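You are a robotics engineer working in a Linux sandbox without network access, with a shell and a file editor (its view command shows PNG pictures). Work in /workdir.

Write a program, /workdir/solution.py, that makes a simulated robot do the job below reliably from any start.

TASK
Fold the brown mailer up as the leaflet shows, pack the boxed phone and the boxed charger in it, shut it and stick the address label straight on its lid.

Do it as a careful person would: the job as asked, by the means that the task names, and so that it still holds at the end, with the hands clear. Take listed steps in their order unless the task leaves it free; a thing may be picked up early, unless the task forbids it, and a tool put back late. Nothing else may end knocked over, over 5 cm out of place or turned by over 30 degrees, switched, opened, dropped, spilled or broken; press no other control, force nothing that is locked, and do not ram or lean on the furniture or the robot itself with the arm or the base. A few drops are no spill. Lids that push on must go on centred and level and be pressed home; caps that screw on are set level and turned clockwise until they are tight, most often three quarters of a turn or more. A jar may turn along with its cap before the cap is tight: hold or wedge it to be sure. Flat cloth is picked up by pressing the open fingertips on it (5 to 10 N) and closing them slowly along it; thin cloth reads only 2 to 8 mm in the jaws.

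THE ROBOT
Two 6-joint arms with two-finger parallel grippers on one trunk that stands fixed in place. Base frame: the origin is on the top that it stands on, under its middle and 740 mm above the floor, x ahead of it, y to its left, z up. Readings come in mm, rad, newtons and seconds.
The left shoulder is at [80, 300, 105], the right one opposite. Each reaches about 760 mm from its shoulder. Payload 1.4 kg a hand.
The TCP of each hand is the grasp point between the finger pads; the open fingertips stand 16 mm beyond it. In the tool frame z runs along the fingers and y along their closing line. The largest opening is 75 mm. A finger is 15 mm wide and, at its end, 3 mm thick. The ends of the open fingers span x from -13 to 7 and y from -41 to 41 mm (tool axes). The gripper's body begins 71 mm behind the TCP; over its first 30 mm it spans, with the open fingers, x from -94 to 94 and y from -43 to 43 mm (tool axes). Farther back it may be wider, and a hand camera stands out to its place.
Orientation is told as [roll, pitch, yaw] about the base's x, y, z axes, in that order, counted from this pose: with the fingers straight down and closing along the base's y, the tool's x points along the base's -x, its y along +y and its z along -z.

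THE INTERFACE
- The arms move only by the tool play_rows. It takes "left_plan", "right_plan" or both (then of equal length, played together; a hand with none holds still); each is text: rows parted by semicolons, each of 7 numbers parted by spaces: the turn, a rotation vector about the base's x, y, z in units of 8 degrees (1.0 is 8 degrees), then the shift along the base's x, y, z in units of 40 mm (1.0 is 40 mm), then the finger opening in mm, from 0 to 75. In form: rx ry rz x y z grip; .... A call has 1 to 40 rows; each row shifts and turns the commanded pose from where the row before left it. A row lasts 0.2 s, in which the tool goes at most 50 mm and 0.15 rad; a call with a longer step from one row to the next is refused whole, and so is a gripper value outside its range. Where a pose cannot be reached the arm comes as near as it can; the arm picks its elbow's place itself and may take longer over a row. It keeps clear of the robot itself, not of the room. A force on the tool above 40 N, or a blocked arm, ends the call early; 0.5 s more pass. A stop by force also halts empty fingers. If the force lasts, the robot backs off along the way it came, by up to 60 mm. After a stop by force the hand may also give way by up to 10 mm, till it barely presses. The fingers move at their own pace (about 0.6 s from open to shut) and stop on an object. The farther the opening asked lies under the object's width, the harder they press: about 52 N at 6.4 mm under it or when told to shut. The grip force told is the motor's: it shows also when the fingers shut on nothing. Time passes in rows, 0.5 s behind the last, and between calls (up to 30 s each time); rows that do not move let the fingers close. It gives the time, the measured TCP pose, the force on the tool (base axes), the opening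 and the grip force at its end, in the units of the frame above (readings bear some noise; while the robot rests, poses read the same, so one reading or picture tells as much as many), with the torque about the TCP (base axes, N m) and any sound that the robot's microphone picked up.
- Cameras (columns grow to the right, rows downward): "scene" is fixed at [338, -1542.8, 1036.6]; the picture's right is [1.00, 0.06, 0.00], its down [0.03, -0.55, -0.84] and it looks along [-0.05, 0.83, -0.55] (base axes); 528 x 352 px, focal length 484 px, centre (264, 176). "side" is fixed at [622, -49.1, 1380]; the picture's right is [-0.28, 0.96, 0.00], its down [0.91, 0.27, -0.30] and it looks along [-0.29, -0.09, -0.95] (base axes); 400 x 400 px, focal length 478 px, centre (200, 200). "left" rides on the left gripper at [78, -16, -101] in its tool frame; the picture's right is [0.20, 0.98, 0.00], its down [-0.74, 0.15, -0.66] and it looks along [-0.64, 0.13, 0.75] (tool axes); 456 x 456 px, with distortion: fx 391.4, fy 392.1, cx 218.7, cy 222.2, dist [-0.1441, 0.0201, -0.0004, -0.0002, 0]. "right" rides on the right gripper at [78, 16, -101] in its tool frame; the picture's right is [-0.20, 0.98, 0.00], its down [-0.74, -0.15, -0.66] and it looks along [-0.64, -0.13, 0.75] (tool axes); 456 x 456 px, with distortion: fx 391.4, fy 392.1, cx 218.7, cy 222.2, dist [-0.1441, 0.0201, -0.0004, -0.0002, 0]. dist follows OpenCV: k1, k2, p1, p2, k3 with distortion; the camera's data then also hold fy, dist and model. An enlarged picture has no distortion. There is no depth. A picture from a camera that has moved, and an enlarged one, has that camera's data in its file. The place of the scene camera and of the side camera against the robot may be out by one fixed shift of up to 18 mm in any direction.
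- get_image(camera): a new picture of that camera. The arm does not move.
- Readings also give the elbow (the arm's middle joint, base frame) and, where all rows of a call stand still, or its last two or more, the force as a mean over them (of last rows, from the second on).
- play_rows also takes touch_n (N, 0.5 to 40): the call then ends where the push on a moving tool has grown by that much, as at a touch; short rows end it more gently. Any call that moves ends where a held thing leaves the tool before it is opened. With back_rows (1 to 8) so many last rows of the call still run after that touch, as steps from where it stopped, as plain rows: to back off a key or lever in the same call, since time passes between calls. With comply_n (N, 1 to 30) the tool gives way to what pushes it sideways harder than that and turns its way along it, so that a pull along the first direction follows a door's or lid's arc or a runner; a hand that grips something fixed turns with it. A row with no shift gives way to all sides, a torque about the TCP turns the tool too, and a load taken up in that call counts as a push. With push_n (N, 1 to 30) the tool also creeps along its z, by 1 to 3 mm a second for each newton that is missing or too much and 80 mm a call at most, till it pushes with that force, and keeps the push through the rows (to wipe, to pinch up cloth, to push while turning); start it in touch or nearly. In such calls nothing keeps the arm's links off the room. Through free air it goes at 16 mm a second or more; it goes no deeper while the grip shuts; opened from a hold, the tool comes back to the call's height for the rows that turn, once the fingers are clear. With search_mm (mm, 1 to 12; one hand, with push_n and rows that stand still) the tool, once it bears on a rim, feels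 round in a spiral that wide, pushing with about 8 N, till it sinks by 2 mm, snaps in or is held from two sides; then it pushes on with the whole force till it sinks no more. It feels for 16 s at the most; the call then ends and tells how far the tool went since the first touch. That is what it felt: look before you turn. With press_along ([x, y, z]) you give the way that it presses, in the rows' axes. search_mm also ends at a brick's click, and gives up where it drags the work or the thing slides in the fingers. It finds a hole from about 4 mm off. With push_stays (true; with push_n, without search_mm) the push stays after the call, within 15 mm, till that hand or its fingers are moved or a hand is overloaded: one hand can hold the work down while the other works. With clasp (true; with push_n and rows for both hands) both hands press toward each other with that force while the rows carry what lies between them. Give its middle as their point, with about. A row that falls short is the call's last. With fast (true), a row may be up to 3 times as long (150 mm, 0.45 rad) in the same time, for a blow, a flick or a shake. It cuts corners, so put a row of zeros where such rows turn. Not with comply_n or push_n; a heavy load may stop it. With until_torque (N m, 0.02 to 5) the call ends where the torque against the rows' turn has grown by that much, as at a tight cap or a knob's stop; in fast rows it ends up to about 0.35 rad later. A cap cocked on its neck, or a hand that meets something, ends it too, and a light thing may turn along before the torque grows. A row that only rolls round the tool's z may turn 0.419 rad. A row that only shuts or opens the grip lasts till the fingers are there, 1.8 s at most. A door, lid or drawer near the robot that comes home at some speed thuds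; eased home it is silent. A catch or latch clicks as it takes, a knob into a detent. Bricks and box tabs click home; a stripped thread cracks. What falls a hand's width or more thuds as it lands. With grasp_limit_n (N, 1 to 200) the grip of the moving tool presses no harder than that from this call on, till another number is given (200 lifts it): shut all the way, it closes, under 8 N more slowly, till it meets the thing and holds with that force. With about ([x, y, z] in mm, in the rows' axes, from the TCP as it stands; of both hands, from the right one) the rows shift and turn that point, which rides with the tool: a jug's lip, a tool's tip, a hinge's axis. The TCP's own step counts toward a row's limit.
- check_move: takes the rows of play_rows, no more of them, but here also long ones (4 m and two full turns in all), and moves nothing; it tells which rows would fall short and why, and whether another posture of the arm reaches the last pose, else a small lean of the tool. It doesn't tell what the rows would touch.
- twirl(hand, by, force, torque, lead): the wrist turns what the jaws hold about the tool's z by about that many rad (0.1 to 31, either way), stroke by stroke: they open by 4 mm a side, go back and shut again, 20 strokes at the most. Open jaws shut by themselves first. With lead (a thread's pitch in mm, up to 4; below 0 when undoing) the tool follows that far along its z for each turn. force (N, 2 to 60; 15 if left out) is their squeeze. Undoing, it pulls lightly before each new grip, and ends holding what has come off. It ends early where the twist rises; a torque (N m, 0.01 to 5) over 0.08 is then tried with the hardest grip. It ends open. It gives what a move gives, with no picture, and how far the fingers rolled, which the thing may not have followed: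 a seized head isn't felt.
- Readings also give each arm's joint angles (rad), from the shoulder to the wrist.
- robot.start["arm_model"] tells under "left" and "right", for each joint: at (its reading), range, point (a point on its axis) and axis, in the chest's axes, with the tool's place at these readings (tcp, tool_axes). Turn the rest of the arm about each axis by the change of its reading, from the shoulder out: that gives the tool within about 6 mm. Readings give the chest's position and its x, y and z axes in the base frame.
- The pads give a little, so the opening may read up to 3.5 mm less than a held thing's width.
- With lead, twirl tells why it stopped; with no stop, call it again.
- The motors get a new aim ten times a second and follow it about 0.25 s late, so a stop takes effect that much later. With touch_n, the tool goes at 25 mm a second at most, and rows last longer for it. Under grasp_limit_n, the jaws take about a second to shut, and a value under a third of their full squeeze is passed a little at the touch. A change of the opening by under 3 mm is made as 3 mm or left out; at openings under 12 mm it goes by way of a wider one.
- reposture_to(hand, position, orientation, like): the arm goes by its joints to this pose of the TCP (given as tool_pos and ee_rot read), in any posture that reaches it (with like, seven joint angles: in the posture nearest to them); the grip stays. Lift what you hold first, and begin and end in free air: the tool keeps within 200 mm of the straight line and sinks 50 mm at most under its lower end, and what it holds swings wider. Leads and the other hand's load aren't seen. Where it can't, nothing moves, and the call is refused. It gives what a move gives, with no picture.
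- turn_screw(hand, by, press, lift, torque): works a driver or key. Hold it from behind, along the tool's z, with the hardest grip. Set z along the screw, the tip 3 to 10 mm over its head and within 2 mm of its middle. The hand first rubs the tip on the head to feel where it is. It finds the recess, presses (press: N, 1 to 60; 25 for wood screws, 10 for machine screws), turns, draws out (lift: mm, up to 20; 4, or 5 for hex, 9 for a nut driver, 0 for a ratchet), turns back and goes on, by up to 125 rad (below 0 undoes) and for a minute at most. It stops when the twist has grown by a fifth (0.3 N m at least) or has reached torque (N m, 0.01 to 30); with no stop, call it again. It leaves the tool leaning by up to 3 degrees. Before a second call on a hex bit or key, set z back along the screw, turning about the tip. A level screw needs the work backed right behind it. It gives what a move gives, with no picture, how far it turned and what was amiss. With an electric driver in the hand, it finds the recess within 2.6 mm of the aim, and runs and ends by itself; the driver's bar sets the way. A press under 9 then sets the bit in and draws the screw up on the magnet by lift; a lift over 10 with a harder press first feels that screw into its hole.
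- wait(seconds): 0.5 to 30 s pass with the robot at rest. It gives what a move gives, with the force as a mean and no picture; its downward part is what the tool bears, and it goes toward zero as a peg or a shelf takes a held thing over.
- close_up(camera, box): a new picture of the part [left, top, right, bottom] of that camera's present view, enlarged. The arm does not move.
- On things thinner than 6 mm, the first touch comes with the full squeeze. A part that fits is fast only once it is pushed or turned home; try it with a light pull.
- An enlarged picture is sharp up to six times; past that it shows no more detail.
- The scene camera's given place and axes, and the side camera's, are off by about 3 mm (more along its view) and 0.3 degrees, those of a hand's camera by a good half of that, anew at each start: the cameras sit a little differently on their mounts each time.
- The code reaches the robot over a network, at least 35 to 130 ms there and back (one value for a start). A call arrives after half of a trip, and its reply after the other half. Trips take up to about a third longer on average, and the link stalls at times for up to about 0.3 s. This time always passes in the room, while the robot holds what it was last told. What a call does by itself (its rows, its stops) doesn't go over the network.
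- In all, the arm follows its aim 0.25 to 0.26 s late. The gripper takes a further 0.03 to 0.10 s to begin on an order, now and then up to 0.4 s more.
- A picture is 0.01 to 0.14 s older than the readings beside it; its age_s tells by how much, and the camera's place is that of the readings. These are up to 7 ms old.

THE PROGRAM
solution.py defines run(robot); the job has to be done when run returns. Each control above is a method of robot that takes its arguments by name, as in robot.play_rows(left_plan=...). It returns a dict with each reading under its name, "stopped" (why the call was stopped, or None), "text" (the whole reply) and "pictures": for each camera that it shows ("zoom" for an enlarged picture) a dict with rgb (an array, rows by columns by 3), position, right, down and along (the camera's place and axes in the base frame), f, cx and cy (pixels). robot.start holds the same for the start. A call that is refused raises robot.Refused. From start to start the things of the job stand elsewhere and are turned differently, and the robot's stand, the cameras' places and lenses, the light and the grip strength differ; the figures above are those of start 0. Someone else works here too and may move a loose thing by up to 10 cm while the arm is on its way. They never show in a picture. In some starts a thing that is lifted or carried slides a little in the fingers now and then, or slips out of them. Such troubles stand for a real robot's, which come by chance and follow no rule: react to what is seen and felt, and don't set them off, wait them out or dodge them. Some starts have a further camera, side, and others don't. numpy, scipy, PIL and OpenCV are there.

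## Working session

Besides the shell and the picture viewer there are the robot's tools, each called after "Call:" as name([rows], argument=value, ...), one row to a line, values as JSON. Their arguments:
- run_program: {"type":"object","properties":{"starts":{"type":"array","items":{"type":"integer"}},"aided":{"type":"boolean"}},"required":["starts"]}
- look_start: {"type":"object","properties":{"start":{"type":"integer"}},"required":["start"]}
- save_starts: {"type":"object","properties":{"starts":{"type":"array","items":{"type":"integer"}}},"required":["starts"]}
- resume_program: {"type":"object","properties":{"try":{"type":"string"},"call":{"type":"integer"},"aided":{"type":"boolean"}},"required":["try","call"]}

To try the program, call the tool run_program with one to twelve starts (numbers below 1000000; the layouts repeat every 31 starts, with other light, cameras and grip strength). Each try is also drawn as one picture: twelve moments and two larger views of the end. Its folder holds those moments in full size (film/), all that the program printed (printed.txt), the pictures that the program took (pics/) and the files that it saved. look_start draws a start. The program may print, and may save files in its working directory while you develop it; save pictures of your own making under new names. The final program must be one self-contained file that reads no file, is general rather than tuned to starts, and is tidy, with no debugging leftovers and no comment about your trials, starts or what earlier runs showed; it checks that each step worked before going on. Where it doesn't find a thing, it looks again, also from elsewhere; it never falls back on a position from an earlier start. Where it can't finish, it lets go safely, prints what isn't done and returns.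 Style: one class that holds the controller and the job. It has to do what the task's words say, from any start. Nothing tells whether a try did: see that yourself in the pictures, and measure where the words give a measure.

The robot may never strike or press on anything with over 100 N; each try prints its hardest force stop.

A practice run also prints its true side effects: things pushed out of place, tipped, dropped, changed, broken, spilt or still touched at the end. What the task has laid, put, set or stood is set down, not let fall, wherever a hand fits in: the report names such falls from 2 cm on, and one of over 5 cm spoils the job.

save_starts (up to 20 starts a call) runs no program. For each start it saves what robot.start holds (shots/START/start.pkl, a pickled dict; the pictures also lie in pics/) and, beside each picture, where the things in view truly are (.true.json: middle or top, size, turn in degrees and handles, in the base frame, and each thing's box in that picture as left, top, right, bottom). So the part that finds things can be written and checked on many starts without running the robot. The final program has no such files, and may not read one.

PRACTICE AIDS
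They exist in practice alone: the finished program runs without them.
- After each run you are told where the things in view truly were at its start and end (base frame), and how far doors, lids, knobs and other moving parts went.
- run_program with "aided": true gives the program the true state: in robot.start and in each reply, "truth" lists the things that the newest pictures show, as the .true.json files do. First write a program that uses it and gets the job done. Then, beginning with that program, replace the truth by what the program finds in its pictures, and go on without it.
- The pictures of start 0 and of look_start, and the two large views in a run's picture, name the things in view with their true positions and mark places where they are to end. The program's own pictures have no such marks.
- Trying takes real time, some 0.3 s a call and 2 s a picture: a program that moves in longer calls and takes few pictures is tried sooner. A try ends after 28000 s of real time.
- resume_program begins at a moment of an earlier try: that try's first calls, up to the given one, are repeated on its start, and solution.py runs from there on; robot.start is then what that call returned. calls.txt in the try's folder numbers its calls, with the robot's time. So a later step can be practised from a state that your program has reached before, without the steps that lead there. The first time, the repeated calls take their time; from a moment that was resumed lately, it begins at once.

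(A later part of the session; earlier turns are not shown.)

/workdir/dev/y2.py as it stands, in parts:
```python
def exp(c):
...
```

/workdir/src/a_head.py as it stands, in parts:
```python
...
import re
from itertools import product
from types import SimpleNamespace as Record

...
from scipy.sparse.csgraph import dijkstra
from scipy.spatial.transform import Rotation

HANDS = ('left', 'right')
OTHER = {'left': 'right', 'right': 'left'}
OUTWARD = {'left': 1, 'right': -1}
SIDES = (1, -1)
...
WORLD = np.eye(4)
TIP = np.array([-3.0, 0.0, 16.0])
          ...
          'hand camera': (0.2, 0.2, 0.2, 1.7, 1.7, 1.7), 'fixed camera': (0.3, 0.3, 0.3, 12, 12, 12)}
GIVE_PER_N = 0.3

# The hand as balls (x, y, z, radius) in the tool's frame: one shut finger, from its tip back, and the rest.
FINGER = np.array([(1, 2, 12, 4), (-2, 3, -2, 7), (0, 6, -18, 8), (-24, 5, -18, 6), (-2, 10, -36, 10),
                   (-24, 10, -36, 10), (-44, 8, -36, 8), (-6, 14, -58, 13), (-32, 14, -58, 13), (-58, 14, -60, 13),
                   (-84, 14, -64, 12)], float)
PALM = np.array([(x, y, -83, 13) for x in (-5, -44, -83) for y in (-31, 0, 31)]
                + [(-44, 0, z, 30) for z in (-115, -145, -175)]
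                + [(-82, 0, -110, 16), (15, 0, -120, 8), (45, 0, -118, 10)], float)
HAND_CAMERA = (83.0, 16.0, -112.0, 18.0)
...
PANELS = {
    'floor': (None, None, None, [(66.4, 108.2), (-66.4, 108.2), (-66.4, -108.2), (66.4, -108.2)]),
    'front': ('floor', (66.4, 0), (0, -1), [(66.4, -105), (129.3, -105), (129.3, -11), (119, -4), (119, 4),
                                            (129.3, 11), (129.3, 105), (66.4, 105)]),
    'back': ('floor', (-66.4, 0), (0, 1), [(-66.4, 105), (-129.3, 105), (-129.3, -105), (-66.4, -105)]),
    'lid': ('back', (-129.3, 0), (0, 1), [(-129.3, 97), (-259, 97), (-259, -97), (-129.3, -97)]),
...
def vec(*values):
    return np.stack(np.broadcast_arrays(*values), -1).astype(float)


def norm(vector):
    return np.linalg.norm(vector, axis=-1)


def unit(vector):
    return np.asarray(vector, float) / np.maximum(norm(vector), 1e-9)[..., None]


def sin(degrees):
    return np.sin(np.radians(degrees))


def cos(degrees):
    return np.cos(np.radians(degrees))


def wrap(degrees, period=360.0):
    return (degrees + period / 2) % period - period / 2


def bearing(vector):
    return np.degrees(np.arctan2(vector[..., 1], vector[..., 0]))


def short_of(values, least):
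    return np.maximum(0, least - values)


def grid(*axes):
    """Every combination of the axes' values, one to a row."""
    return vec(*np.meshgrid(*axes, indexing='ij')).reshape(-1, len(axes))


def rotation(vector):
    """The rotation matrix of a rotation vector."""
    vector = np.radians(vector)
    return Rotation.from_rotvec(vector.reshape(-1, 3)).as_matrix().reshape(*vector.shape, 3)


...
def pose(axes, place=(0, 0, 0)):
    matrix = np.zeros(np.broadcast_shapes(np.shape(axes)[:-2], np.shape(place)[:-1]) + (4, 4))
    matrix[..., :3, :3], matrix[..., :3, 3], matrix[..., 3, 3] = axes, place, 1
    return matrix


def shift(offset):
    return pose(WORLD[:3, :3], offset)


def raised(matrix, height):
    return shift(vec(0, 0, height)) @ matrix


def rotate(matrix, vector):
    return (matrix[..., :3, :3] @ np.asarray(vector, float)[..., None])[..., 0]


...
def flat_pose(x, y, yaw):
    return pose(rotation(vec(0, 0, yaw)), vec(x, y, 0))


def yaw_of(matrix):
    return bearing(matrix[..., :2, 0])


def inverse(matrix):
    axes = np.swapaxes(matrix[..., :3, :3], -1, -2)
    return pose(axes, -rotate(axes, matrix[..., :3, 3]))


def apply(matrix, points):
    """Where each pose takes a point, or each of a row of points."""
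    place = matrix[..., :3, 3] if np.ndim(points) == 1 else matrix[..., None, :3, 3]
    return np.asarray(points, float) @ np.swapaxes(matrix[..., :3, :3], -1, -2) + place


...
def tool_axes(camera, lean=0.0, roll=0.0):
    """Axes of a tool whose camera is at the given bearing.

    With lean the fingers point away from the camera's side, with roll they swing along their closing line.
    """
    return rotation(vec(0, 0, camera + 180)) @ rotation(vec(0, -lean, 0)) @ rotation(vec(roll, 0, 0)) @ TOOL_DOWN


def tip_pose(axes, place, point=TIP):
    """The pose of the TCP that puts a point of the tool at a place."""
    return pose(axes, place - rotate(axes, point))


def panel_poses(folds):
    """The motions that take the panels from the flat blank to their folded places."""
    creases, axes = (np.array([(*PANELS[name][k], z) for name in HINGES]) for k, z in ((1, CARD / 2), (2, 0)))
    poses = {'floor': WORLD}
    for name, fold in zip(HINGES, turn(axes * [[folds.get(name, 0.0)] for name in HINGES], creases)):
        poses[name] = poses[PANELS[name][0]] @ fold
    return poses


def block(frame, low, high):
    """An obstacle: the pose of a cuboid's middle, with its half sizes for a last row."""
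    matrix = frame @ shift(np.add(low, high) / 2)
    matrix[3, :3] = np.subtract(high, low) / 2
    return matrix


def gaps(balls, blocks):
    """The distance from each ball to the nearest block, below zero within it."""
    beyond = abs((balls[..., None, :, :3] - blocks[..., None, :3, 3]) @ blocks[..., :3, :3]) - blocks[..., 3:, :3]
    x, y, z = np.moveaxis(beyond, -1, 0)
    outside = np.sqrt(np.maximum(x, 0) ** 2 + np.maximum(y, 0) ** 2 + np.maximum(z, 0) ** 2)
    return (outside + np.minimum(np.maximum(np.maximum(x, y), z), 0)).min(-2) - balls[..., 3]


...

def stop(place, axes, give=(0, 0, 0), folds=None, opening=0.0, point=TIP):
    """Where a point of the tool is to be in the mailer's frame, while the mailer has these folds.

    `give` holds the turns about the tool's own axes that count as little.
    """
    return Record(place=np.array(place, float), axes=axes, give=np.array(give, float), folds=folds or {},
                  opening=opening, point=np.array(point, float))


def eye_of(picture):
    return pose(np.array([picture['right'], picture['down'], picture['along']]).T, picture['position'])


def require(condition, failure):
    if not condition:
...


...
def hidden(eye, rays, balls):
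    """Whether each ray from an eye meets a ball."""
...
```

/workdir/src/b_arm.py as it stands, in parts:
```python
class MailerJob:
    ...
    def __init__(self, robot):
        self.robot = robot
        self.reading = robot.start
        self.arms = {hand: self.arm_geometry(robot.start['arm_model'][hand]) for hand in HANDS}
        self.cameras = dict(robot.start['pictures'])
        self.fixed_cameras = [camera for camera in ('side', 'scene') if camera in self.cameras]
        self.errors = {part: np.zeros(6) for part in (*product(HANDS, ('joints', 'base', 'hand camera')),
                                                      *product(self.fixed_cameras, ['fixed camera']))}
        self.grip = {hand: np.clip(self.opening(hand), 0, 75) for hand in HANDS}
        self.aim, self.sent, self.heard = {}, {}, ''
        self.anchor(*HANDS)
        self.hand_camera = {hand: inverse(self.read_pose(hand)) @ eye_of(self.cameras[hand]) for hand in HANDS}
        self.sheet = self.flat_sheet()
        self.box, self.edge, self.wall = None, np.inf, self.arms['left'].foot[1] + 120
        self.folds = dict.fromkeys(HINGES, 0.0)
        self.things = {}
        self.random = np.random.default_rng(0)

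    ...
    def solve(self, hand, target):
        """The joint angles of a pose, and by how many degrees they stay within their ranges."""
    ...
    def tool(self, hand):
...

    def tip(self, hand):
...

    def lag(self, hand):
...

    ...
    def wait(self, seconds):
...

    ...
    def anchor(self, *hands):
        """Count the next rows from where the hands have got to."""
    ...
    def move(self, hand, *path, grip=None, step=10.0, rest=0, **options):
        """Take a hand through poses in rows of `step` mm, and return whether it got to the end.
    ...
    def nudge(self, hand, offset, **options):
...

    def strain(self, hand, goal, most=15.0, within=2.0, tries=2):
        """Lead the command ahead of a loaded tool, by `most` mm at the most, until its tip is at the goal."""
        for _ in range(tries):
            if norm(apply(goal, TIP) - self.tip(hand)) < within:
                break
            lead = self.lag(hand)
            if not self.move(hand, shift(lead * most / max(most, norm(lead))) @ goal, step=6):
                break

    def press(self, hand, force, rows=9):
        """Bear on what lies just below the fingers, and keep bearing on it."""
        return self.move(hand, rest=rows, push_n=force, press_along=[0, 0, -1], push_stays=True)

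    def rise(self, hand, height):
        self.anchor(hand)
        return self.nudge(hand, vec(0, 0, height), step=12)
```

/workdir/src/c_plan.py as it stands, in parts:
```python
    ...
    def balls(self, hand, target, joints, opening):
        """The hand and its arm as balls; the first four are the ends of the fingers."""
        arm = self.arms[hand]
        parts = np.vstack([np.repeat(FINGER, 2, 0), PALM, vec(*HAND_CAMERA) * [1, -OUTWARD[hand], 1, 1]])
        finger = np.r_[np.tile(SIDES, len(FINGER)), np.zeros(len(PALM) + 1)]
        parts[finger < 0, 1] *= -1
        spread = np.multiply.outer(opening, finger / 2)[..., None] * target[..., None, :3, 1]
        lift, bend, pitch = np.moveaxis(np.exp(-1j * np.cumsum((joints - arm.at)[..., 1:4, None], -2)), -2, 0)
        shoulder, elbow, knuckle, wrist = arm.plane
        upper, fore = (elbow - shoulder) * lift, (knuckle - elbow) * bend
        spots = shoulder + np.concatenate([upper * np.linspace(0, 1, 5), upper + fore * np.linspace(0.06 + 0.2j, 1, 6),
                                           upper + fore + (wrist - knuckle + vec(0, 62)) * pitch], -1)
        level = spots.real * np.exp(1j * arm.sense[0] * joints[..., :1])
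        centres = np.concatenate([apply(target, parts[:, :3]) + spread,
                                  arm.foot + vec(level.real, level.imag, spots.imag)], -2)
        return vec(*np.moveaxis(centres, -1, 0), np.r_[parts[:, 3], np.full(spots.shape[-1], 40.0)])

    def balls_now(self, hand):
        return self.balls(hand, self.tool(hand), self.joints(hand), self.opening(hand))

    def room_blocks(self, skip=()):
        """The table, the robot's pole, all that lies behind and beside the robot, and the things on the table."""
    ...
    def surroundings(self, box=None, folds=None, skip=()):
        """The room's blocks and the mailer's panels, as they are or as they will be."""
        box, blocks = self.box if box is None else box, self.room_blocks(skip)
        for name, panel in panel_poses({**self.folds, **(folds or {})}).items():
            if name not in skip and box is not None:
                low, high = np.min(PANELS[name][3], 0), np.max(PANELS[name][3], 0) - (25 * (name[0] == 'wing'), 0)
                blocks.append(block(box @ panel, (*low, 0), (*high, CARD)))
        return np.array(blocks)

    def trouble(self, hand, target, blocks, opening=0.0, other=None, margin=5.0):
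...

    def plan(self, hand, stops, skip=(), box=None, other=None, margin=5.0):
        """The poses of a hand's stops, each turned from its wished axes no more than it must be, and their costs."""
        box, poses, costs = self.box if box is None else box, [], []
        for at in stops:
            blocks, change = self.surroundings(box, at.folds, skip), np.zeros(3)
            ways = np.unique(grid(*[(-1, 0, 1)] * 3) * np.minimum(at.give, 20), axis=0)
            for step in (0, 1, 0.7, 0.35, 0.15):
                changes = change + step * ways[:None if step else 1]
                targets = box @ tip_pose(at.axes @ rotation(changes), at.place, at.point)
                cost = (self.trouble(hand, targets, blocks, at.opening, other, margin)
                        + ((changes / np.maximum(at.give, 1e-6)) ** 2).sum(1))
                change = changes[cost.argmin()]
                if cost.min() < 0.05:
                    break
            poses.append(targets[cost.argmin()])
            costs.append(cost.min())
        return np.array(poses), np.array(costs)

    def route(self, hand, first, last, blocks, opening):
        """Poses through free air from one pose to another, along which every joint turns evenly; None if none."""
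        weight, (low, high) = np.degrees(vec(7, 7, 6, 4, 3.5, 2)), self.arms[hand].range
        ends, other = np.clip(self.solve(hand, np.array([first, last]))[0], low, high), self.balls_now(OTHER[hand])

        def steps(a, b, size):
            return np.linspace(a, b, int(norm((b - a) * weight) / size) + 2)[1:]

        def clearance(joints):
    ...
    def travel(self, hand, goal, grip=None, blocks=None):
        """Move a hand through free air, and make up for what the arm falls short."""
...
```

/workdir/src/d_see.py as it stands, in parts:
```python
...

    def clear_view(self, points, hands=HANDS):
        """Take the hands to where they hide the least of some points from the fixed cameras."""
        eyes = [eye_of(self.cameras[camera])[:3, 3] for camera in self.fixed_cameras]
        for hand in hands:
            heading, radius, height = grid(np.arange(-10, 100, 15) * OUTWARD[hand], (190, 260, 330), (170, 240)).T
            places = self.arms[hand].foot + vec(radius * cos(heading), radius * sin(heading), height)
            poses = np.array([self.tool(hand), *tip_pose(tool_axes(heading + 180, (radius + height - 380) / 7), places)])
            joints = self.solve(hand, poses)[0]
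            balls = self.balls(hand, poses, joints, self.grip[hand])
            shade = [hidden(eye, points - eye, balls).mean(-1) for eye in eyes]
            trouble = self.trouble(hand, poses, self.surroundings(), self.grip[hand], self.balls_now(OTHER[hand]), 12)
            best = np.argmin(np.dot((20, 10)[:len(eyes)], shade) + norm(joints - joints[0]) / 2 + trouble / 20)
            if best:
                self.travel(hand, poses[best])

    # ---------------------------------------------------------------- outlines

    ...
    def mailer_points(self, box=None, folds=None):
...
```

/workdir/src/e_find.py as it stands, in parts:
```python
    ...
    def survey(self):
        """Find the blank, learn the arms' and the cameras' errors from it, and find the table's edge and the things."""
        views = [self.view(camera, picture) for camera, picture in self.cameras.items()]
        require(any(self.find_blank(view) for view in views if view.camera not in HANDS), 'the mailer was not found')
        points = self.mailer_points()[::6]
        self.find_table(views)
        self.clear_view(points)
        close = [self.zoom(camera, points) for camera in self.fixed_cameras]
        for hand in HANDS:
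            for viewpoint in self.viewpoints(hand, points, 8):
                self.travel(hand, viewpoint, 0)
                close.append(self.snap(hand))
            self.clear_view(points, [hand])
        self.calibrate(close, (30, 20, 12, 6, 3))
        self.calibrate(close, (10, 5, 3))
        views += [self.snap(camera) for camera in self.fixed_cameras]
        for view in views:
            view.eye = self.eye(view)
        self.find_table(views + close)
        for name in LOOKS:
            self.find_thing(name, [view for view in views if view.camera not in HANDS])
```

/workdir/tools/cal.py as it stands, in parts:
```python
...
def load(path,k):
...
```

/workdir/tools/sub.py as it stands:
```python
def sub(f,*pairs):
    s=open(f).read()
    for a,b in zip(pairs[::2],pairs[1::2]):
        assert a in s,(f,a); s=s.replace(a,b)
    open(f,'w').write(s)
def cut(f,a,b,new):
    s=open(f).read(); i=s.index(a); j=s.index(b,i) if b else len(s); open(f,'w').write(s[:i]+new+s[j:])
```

```bash
cd /workdir && cp -r src old/src_ctx5 && python3 - <<'E'
import sys; sys.path.insert(0,'tools')
from sub import *
A='src/a_head.py'
sub(A,"from itertools import product\n","from functools import partial\nfrom itertools import groupby, product\n",
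"from scipy.spatial.transform import Rotation","from scipy.spatial import cKDTree\nfrom scipy.spatial.transform import Rotation",
"GIVE_PER_N = 0.3\n","""GIVE_PER_N = 0.3
# Costs of a way to do a step: one that is taken without a search for a better place, and one that is never taken.
GOOD, HOPELESS = 7.0, 40.0
""",
"    matrix[3, :3] = np.subtract(high, low) / 2","    matrix[..., 3, :3] = np.subtract(high, low) / 2",
"def panel_poses(folds):",'''def pitched_axes(side, lean, pitch):
    """Axes of a tool that closes along X with its camera to one side of the mailer, pitched to point toward -X."""
    return rotation(vec(0, pitch, 0)) @ tool_axes(90 * side, lean)


def rolled_axes(end, lean, roll):
    """Axes of a tool that closes along Y with its camera to one end of the mailer, rolled to point toward -Y."""
    return rotation(vec(-roll, 0, 0)) @ tool_axes(90 - 90 * end, lean)


def axes_along(fingers, camera):
    return np.array([camera, np.cross(fingers, camera), fingers]).T


def backed(matrix, distance):
    return matrix @ shift((0, 0, -distance))


def panel_poses(folds):''')
cut(A,"def stop(place","def eye_of",'''def stop(place, axes, give=(0, 0, 0), folds=None, opening=0.0, point=TIP, firm=0.0, then=None):
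    """Where a point of the tool is to be in the mailer's frame, while the mailer has these folds.

    `give` holds the turns about the tool's own axes that count as little. A `firm` stop is made slowly, with the
    command up to that far ahead of the loaded tool. `then` is called with the task once the tool is there.
    """
    return Record(place=np.array(place, float), axes=axes, give=np.array(give, float), folds=folds or {},
                  opening=opening, point=np.array(point, float), firm=firm, then=then)


def astride(first, second, axes, **more):
    """A stop with a fingertip at each of two points, to which the tool tilts from its given axes."""
    span = second - first
    tilt = np.cross(unit(span * (1, 1, 0)), (0, 0, 1)) * bearing(vec(norm(span[:2]), span[2]))
    return stop((first + second) / 2, rotation(tilt) @ axes, (0, 12, 0), opening=min(75, norm(span)), **more)


def brace(spot, play=(20, 40), axes=None, force=21, skip=(), start=0):
    """How the other hand holds the mailer from a given stop on: within `play` of a spot, with one of some axes."""
    if axes is None:
        axes = tool_axes(*grid(range(0, 360, 30), (0, 15, 30, 45), (-20, 0, 20)).T)
    return Record(spot=vec(*spot), play=vec(*play, 0), axes=axes, force=force, skip=skip, start=start)


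def way(stops, skip=(), hold=None, cost=0.0, result=None, hands=HANDS, grasp=None):
    """One way to do a step: a hand's stops, the panels that it may touch, and the folds that it should leave."""
    return Record(stops=stops, skip=skip, hold=hold, cost=cost, result=result or {}, hands=hands, grasp=grasp)


''')
B='src/b_arm.py'
sub(B,"        self.things = {}\n","        self.things, self.load = {}, dict.fromkeys(HANDS, np.zeros((0, 4)))\n")
cut(B,"    def strain(","    def press(",'''    def strain(self, hand, goal, most, grip=None, within=2.5):
        """Lead the command ahead of a loaded tool, by `most` mm at the most, until its tip is at the goal."""
        for share in (0.75, 1, 1):
            lead = share * self.lag(hand)
            if not self.move(hand, shift(lead * most / max(most, norm(lead))) @ goal, grip=grip, step=4):
                return False
            if norm(apply(goal, TIP) - self.tip(hand)) < within:
                break
        return True

''')
cut(B,"    def rise(",None,'''    def rise(self, hand, height):
        self.anchor(hand)
        return self.nudge(hand, vec(0, 0, height), step=12)

    def withdraw(self, hand, distance):
        self.anchor(hand)
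        return self.move(hand, backed(self.aim[hand], distance), step=12)
''')
C='src/c_plan.py'
sub(C,"""PALM, vec(*HAND_CAMERA) * [1, -OUTWARD[hand], 1, 1]])
        finger = np.r_[np.tile(SIDES, len(FINGER)), np.zeros(len(PALM) + 1)]""","""PALM, vec(*HAND_CAMERA) * [1, -OUTWARD[hand], 1, 1],
                           self.load[hand]])
        finger = np.r_[np.tile(SIDES, len(FINGER)), np.zeros(len(parts) - 2 * len(FINGER))]""",
"""    def balls_now(self, hand):""","""    def balls_at(self, hand, target, opening=0.0):
        return self.balls(hand, target, self.solve(hand, target)[0], opening)

    def balls_now(self, hand):""",
"        return np.array(blocks)\n","        return np.stack(np.broadcast_arrays(*blocks), -3)\n")
cut(C,"    def plan(","    def route(","")
D='src/d_see.py'
cut(D,"    def clear_view(","    # ---------------------------------------------------------------- outlines",'''    def park(self, hand, points, blocks=None, balls=None):
        """Take a hand to where it hides the least of some points from the fixed cameras, clear of blocks and balls."""
        heading, radius, height = grid(np.arange(-10, 100, 15) * OUTWARD[hand], (190, 250, 320), (170, 230, 290)).T
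        places = self.arms[hand].foot + vec(radius * cos(heading), radius * sin(heading), height)
        axes = tool_axes(heading + 180, (radius + 1.6 * height - 470) / 7)
        poses = np.array([self.tool(hand), *tip_pose(axes, places)])
        joints = self.solve(hand, poses)[0]
        shade = [hidden(eye, points - eye, self.balls(hand, poses, joints, self.grip[hand])).mean(-1)
                 for eye in (eye_of(self.cameras[camera])[:3, 3] for camera in self.fixed_cameras)]
        trouble = self.trouble(hand, poses, self.surroundings() if blocks is None else blocks, self.grip[hand],
                               self.balls_now(OTHER[hand]) if balls is None else balls, 15)
        best = np.argmin(np.dot((20, 10)[:len(shade)], shade) + norm(joints - joints[0]) / 2 + trouble / 20)
        if best:
            self.travel(hand, poses[best])

''')
sub('src/e_find.py',"        self.clear_view(points)\n","        for hand in HANDS:\n            self.park(hand, points)\n","self.clear_view(points, [hand])","self.park(hand, points)")
E
cat > src/f_place.py <<'E'

    # ---------------------------------------------------------------- choosing a way and a place

    def overhang(self, at, targets, margin):
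        """The cost of a stop below the table's top that isn't well beyond its edge."""
        return short_of(apply(targets, at.point)[..., 0] - self.edge, margin + 11) ** 2 / 4 * (at.place[2] < 0)

    def screen(self, option, hand, boxes, margin):
        """Roughly what a way would cost a hand with the mailer at each of many poses."""
        worst, blocks = np.zeros(len(boxes)), np.array(self.room_blocks())
        for at in option.stops[2::2] + option.stops[:2]:
            live = np.flatnonzero(worst < HOPELESS)
            changes = np.unique(grid((-1, 0, 1), (-1, 0, 1), (-1, 0, 1)) * at.give, axis=0)
            changes = changes[np.count_nonzero(changes, axis=1) < 2]
            targets = boxes[live, None] @ tip_pose(at.axes @ rotation(changes), at.place, at.point)
            costs = short_of(self.solve(hand, targets)[1], margin) ** 2 + changes.any(1)
            best = targets[np.arange(len(live)), costs.argmin(1)]
            costs = costs.min(1) + self.overhang(at, best, margin)
            hopeful = costs < HOPELESS
            balls = self.balls_at(hand, best[hopeful], at.opening)[:, 4::2]
            costs[hopeful] += (short_of(gaps(balls, blocks), margin - 4) ** 2).sum(-1) / 4
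            worst[live] = np.maximum(worst[live], costs)
        if option.hold:
            reach = norm(apply(boxes, option.hold.spot) - self.arms[OTHER[hand]].foot)
            worst += (short_of(-reach, -480) / 50) ** 2 + (short_of(reach, 220) / 25) ** 2
        return worst + option.cost

    def plan(self, hand, stops, skip, box, margin):
        """The poses of a hand's stops, each turned from its wished axes no more than it must be, and their costs."""
        poses, costs = [], []
        for at in stops:
            blocks, change = self.surroundings(box, at.folds, skip), np.zeros(3)
            turns = np.unique(grid(*[(-1, 0, 1)] * 3) * np.minimum(at.give, 20), axis=0)
            for size in (0, 1, 0.7, 0.35, 0.15):
                changes = change + size * turns[:None if size else 1]
                targets = box @ tip_pose(at.axes @ rotation(changes), at.place, at.point)
                cost = (self.trouble(hand, targets, blocks, at.opening, None, margin)
                        + ((changes / np.maximum(at.give, 1e-6)) ** 2).sum(1))
                change = changes[cost.argmin()]
                if cost.min() < 0.05:
                    break
            poses.append(targets[cost.argmin()])
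            costs.append(cost.min() + self.overhang(at, poses[-1], margin))
        return np.array(poses), np.array(costs)

    def plan_hold(self, task, margin):
        """The other hand's pose that holds the mailer best and is clear of the work, and its cost."""
        hold, hand = task.way.hold, OTHER[task.hand]
        offsets = np.unique(grid((-1, 0, 1), (-1, -0.5, 0, 0.5, 1), [0]) * hold.play, axis=0)
        poses = task.box @ tip_pose(hold.axes[:, None], hold.spot + offsets).reshape(-1, 4, 4)
        costs = np.add.outer(3 + 3 * hold.axes[:, 2, 2], (norm(offsets) / 35) ** 2).ravel()
        costs += (short_of(self.solve(hand, poses)[1], margin + 3) ** 2
                  + short_of(self.solve(hand, backed(poses, 60))[1], 3) ** 2
                  + short_of(self.edge - apply(poses, TIP)[:, 0], 20 * bool(hold.force)) ** 2)
        worst = np.zeros(len(poses))
        for k in range(hold.start, len(task.poses)):
            live = np.argsort(costs + worst)[:max(40, 400 >> k - hold.start)]
            poses, costs, worst, at = poses[live], costs[live], worst[live], task.way.stops[k]
            blocks = self.surroundings(task.box, at.folds, hold.skip)
            busy = self.balls_at(task.hand, task.poses[k], at.opening)
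            worst = np.maximum(worst, self.trouble(hand, poses, blocks, 0, busy, margin))
        best = np.argmin(costs + worst)
        return poses[best], costs[best] + worst[best]

    def best_task(self, ways, box, margin):
        """The cheapest of some ways with the mailer at a pose, planned for both hands."""
        options = [(option, hand) for option in ways for hand in option.hands]
        rough, best = [self.screen(*option, box[None], margin)[0] for option in options], Record(cost=np.inf)
        for k in np.argsort(rough)[:4]:
            if rough[k] < min(HOPELESS, best.cost - 1):
                option, hand = options[k]
                poses, costs = self.plan(hand, option.stops, option.skip, box, margin)
                task = Record(way=option, hand=hand, box=box, poses=poses, hold=None, cost=option.cost + costs.max())
                if option.hold and task.cost < HOPELESS:
                    task.hold, cost = self.plan_hold(task, margin)
                    task.cost += cost
                best = min(best, task, key=lambda task: task.cost)
        return best

    def outlook(self, ways, boxes, margin):
        return np.min([self.screen(option, hand, boxes, margin) for option in ways for hand in option.hands]
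                      + [np.full(len(boxes), np.inf)], 0)

    def leeway(self, boxes):
        """How far the mailer at each pose is from the things around it, and from tipping over the table's edge."""
        points = self.mailer_points(WORLD)[::3]
        stands = [block(shift(foot), (-50, -50, 8), (50, 50, 400)) for foot in (
            (0, 0, 0), *[self.arms[hand].foot for hand in HANDS])]
        low = vec(*np.moveaxis(apply(boxes, points), -1, 0), 0)
        return np.min([gaps(low, np.array(self.room_blocks()[3:])).min(-1),
                       gaps(low[:, points[:, 2] > 12], np.array(stands)).min(-1, initial=99),
                       self.edge - 40 - apply(boxes, points.mean(0))[:, 0]], 0)

    def places(self, yaws):
        """Poses where the mailer may lie, turned by these angles; the first is the present one. Also their leeway."""
        x, y, yaw = grid(np.arange(-195, 200, 15), np.arange(-540, 541, 30), yaws).T
        boxes = flat_pose(x + self.box[0, 3], y + self.box[1, 3], yaw + yaw_of(self.box))
        order = np.argsort(norm(vec(x, y, yaw)))
        within = (boxes[order, 0, 3] > 205) & (abs(boxes[order, 1, 3]) < 420) & (boxes[order, 0, 3] < self.edge)
        boxes = boxes[order[within | (order == order[0])]]
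        leeway = np.concatenate([self.leeway(part) for part in np.array_split(boxes, 20)])
        free = leeway > min(3, leeway[0] - 1)
        return boxes[free], leeway[free]

    def carries(self):
        """Where the mailer can be carried by its front wall, at what cost, and a function that does so."""
        boxes, leeway = self.places(range(-180, 180, 10))
        count, yaws = len(boxes), yaw_of(boxes)
        spots = vec(boxes[:, 0, 3] / 15, boxes[:, 1, 3] / 30, 5.73 * cos(yaws), 5.73 * sin(yaws))
        first, second = cKDTree(spots).query_pairs(1.75, output_type='ndarray').T
        lengths = norm(spots[first] - spots[second]) / 12 + (short_of(leeway[first] + leeway[second], 36) / 25) ** 2
        grips, edges = [None], []
        for hand, side, along, lean in product(HANDS, SIDES, (-25, 25, 55), (0, 14, 28)):
            grip = tip_pose(tool_axes(90 * side, lean), vec(66.4 + 35 * cos(self.folds['front']), side * along, 36.5))
            able = (self.solve(hand, boxes @ grip)[1] > 6) & (self.solve(hand, boxes @ backed(grip, 45))[1] > 2)
            blocks = self.surroundings(boxes[able], skip=set(PANELS) - {'lid', 'flap'})
            able[able] = gaps(self.balls_at(hand, boxes[able] @ grip)[:, 1::2], blocks).min(-1) > 8
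            layer, both, here = count * len(grips), able[first] & able[second], np.flatnonzero(able)
            edges += [vec(layer + first[both], layer + second[both], lengths[both]),
                      vec(here, layer + here, 2 + (along < 0) / 2 + lean / 100)]
            grips.append((hand, grip))
        starts, ends, lengths = np.concatenate(edges).T
        graph = csr_matrix((lengths, (starts.astype(int), ends.astype(int))), (count * len(grips),) * 2)
        costs, before = dijkstra(graph, False, 0, return_predecessors=True)

        def bring(node):
            path = [node]
            while path[0]:
                path.insert(0, before[path[0]])
            for layer, nodes in groupby(path, lambda node: node // count):
                if layer and not self.carry(*grips[layer], boxes[np.array([*nodes]) % count]):
                    break

        return boxes, costs[:count] + (short_of(leeway, 20) / 10) ** 2, bring

    def drags(self):
        """Where the mailer can be dragged without turning, at what cost, and a function that does so."""
        boxes = self.places([0])[0]
        distance = norm((boxes - self.box)[:, :2, 3])
        leeway = np.minimum(self.leeway(boxes), self.leeway((boxes + self.box) / 2) + 8)
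        costs = np.where((distance < 200) & (leeway > 3), 2 + distance / 60 + (short_of(leeway, 25) / 10) ** 2, np.inf)
        return boxes, costs, lambda node: self.drag(boxes[node])

    def find_place(self, ways, later, limit):
        """A function that brings the mailer to where a step and those after it go best; None if none beats `limit`."""
        boxes, costs, bring = self.carries() if self.folds['front'] > 50 > self.folds['lid'] + 25 else self.drags()
        nodes, own = np.flatnonzero(costs[1:] < limit) + 1, np.full(len(boxes), np.inf)
        own[nodes] = self.outlook(ways, boxes[nodes], 9)
        nodes = np.flatnonzero(own < HOPELESS)
        costs[nodes] += self.prospect(later, boxes[nodes], 9)
        hopes, best = costs + own, None
        for _ in range(25):
            node = hopes.argmin()
            if hopes[node] > limit - 1:
                break
            cost = self.best_task(ways, boxes[node], 8).cost
            if cost < HOPELESS and cost + costs[node] < limit:
                best, limit = partial(bring, node), cost + costs[node]
            unlike = norm(vec(*(boxes - boxes[node])[:, :2, 3].T / 40, wrap(yaw_of(boxes) - yaw_of(boxes[node])) / 14))
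            hopes += np.clip(cost - own[node], 0, 20) * np.exp(-unlike ** 2)
            hopes[node] = np.inf
        return best

    def prospect(self, later, boxes, margin):
        """What it costs that later steps go badly, or not at all, with the mailer at each pose."""
        return sum(np.minimum(step.weight, self.outlook(step.ways(), boxes, margin) / 2) for step in later)

    # ---------------------------------------------------------------- doing a task

    def make_room(self, hand, poses, blocks=None):
        """Park the other hand clear of where this one is about to go."""
        balls = self.balls_at(hand, np.array([self.tool(hand), *poses]), 40).reshape(-1, 4)
        self.park(OTHER[hand], self.mailer_points()[::12], blocks, balls)

    def set_hold(self, task):
        hand = OTHER[task.hand]
        self.travel(hand, backed(task.hold, 60), 0)
        require(self.move(hand, task.hold, step=10), 'the holding hand was stopped')
        if task.way.hold.force:
            self.press(hand, task.way.hold.force)

    def follow(self, task):
        """Take a hand through its stops. Where it is stopped, it goes back the way it came."""
        hand, stops, hold = task.hand, task.way.stops, task.way.hold
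        if hold and not hold.start:
            self.set_hold(task)
        else:
            self.make_room(hand, task.poses)
        self.travel(hand, task.poses[0], stops[0].opening)
        first, openings = 1, [at.opening for at in stops]
        for end, at in enumerate(stops[1:], 2):
            if not (at.firm or at.then or end == len(stops) or stops[end].firm):
                continue
            poses, grips = task.poses[first:end], openings[first:end]
            if not (self.strain(hand, poses[0], at.firm, grips) if at.firm else
                    self.move(hand, *poses, grip=grips, step=8)):
                reached = first + norm((poses - self.tool(hand))[:, :3, 3]).argmin()
                self.move(hand, *task.poses[reached - 1::-1], grip=openings[reached - 1::-1], step=8)
                break
            if at.then:
                at.then(task)
            first = end
        else:
            self.folds.update(task.way.result)
        if hold and norm((self.tool(OTHER[hand]) - task.hold)[:3, 3]) < 40:
            self.withdraw(OTHER[hand], 60)

    def pause(self, seconds):
        return lambda task: self.wait(seconds)

    def carry(self, hand, grip, boxes):
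        """Pinch the front wall and slide the mailer through poses. Returns whether it came to the last."""
        blocks = self.surroundings(boxes[::2]).reshape(-1, 4, 4)
        self.make_room(hand, boxes[::2] @ grip, blocks)
        self.travel(hand, self.box @ backed(grip, 45), 40)
        if self.move(hand, self.box @ grip, step=10) and self.move(hand, grip=0):
            poses = raised(np.array([self.box, *boxes[1:]]) @ grip, 7)
            self.move(hand, poses[0], step=5) and self.move(hand, *poses[1:], raised(poses[-1], -7), step=9)
            self.box = self.tool(hand) @ inverse(grip)
            self.box = flat_pose(*self.box[:2, 3], yaw_of(self.box))
        self.move(hand, grip=30)
        self.withdraw(hand, 50)
        self.look()
        return norm((self.box - boxes[-1])[:2, 3]) < 20 and abs(wrap(yaw_of(self.box) - yaw_of(boxes[-1]))) < 10

    def drag(self, goal):
        """Pull the mailer to another place by the open fingertips, from ahead of where its friction acts."""
        gap, shut = rotate(inverse(self.box), (goal - self.box)[:3, 3]), self.folds['lid'] > 80
        spot = vec(0, 0, 71) + 15 * unit(gap) if shut else vec(-75, 0, 7) + 55 * unit(gap)

        def pull(task):
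            self.move(task.hand, rest=5, push_n=8, press_along=[0, 0, -1])
            self.nudge(task.hand, rotate(self.box, gap * 1.2), step=5, rest=2, push_n=8, press_along=[0, 0, -1])
            self.box = goal

        ways = [way([stop(spot + (0, 0, 35), axes, opening=60), stop(spot, axes, opening=60, then=pull),
                     stop(spot + 1.2 * gap + (0, 0, 35), axes, opening=60)], PANELS, cost=lean / 15)
                for lean in (0, 15, 30) for axes in tool_axes(np.arange(0, 360, 30), lean)]
        task = self.best_task(ways, self.box, 5)
        require(task.cost < HOPELESS, 'the mailer is out of reach')
        self.follow(task)
        self.look()
E
```

```text
(no output)
```

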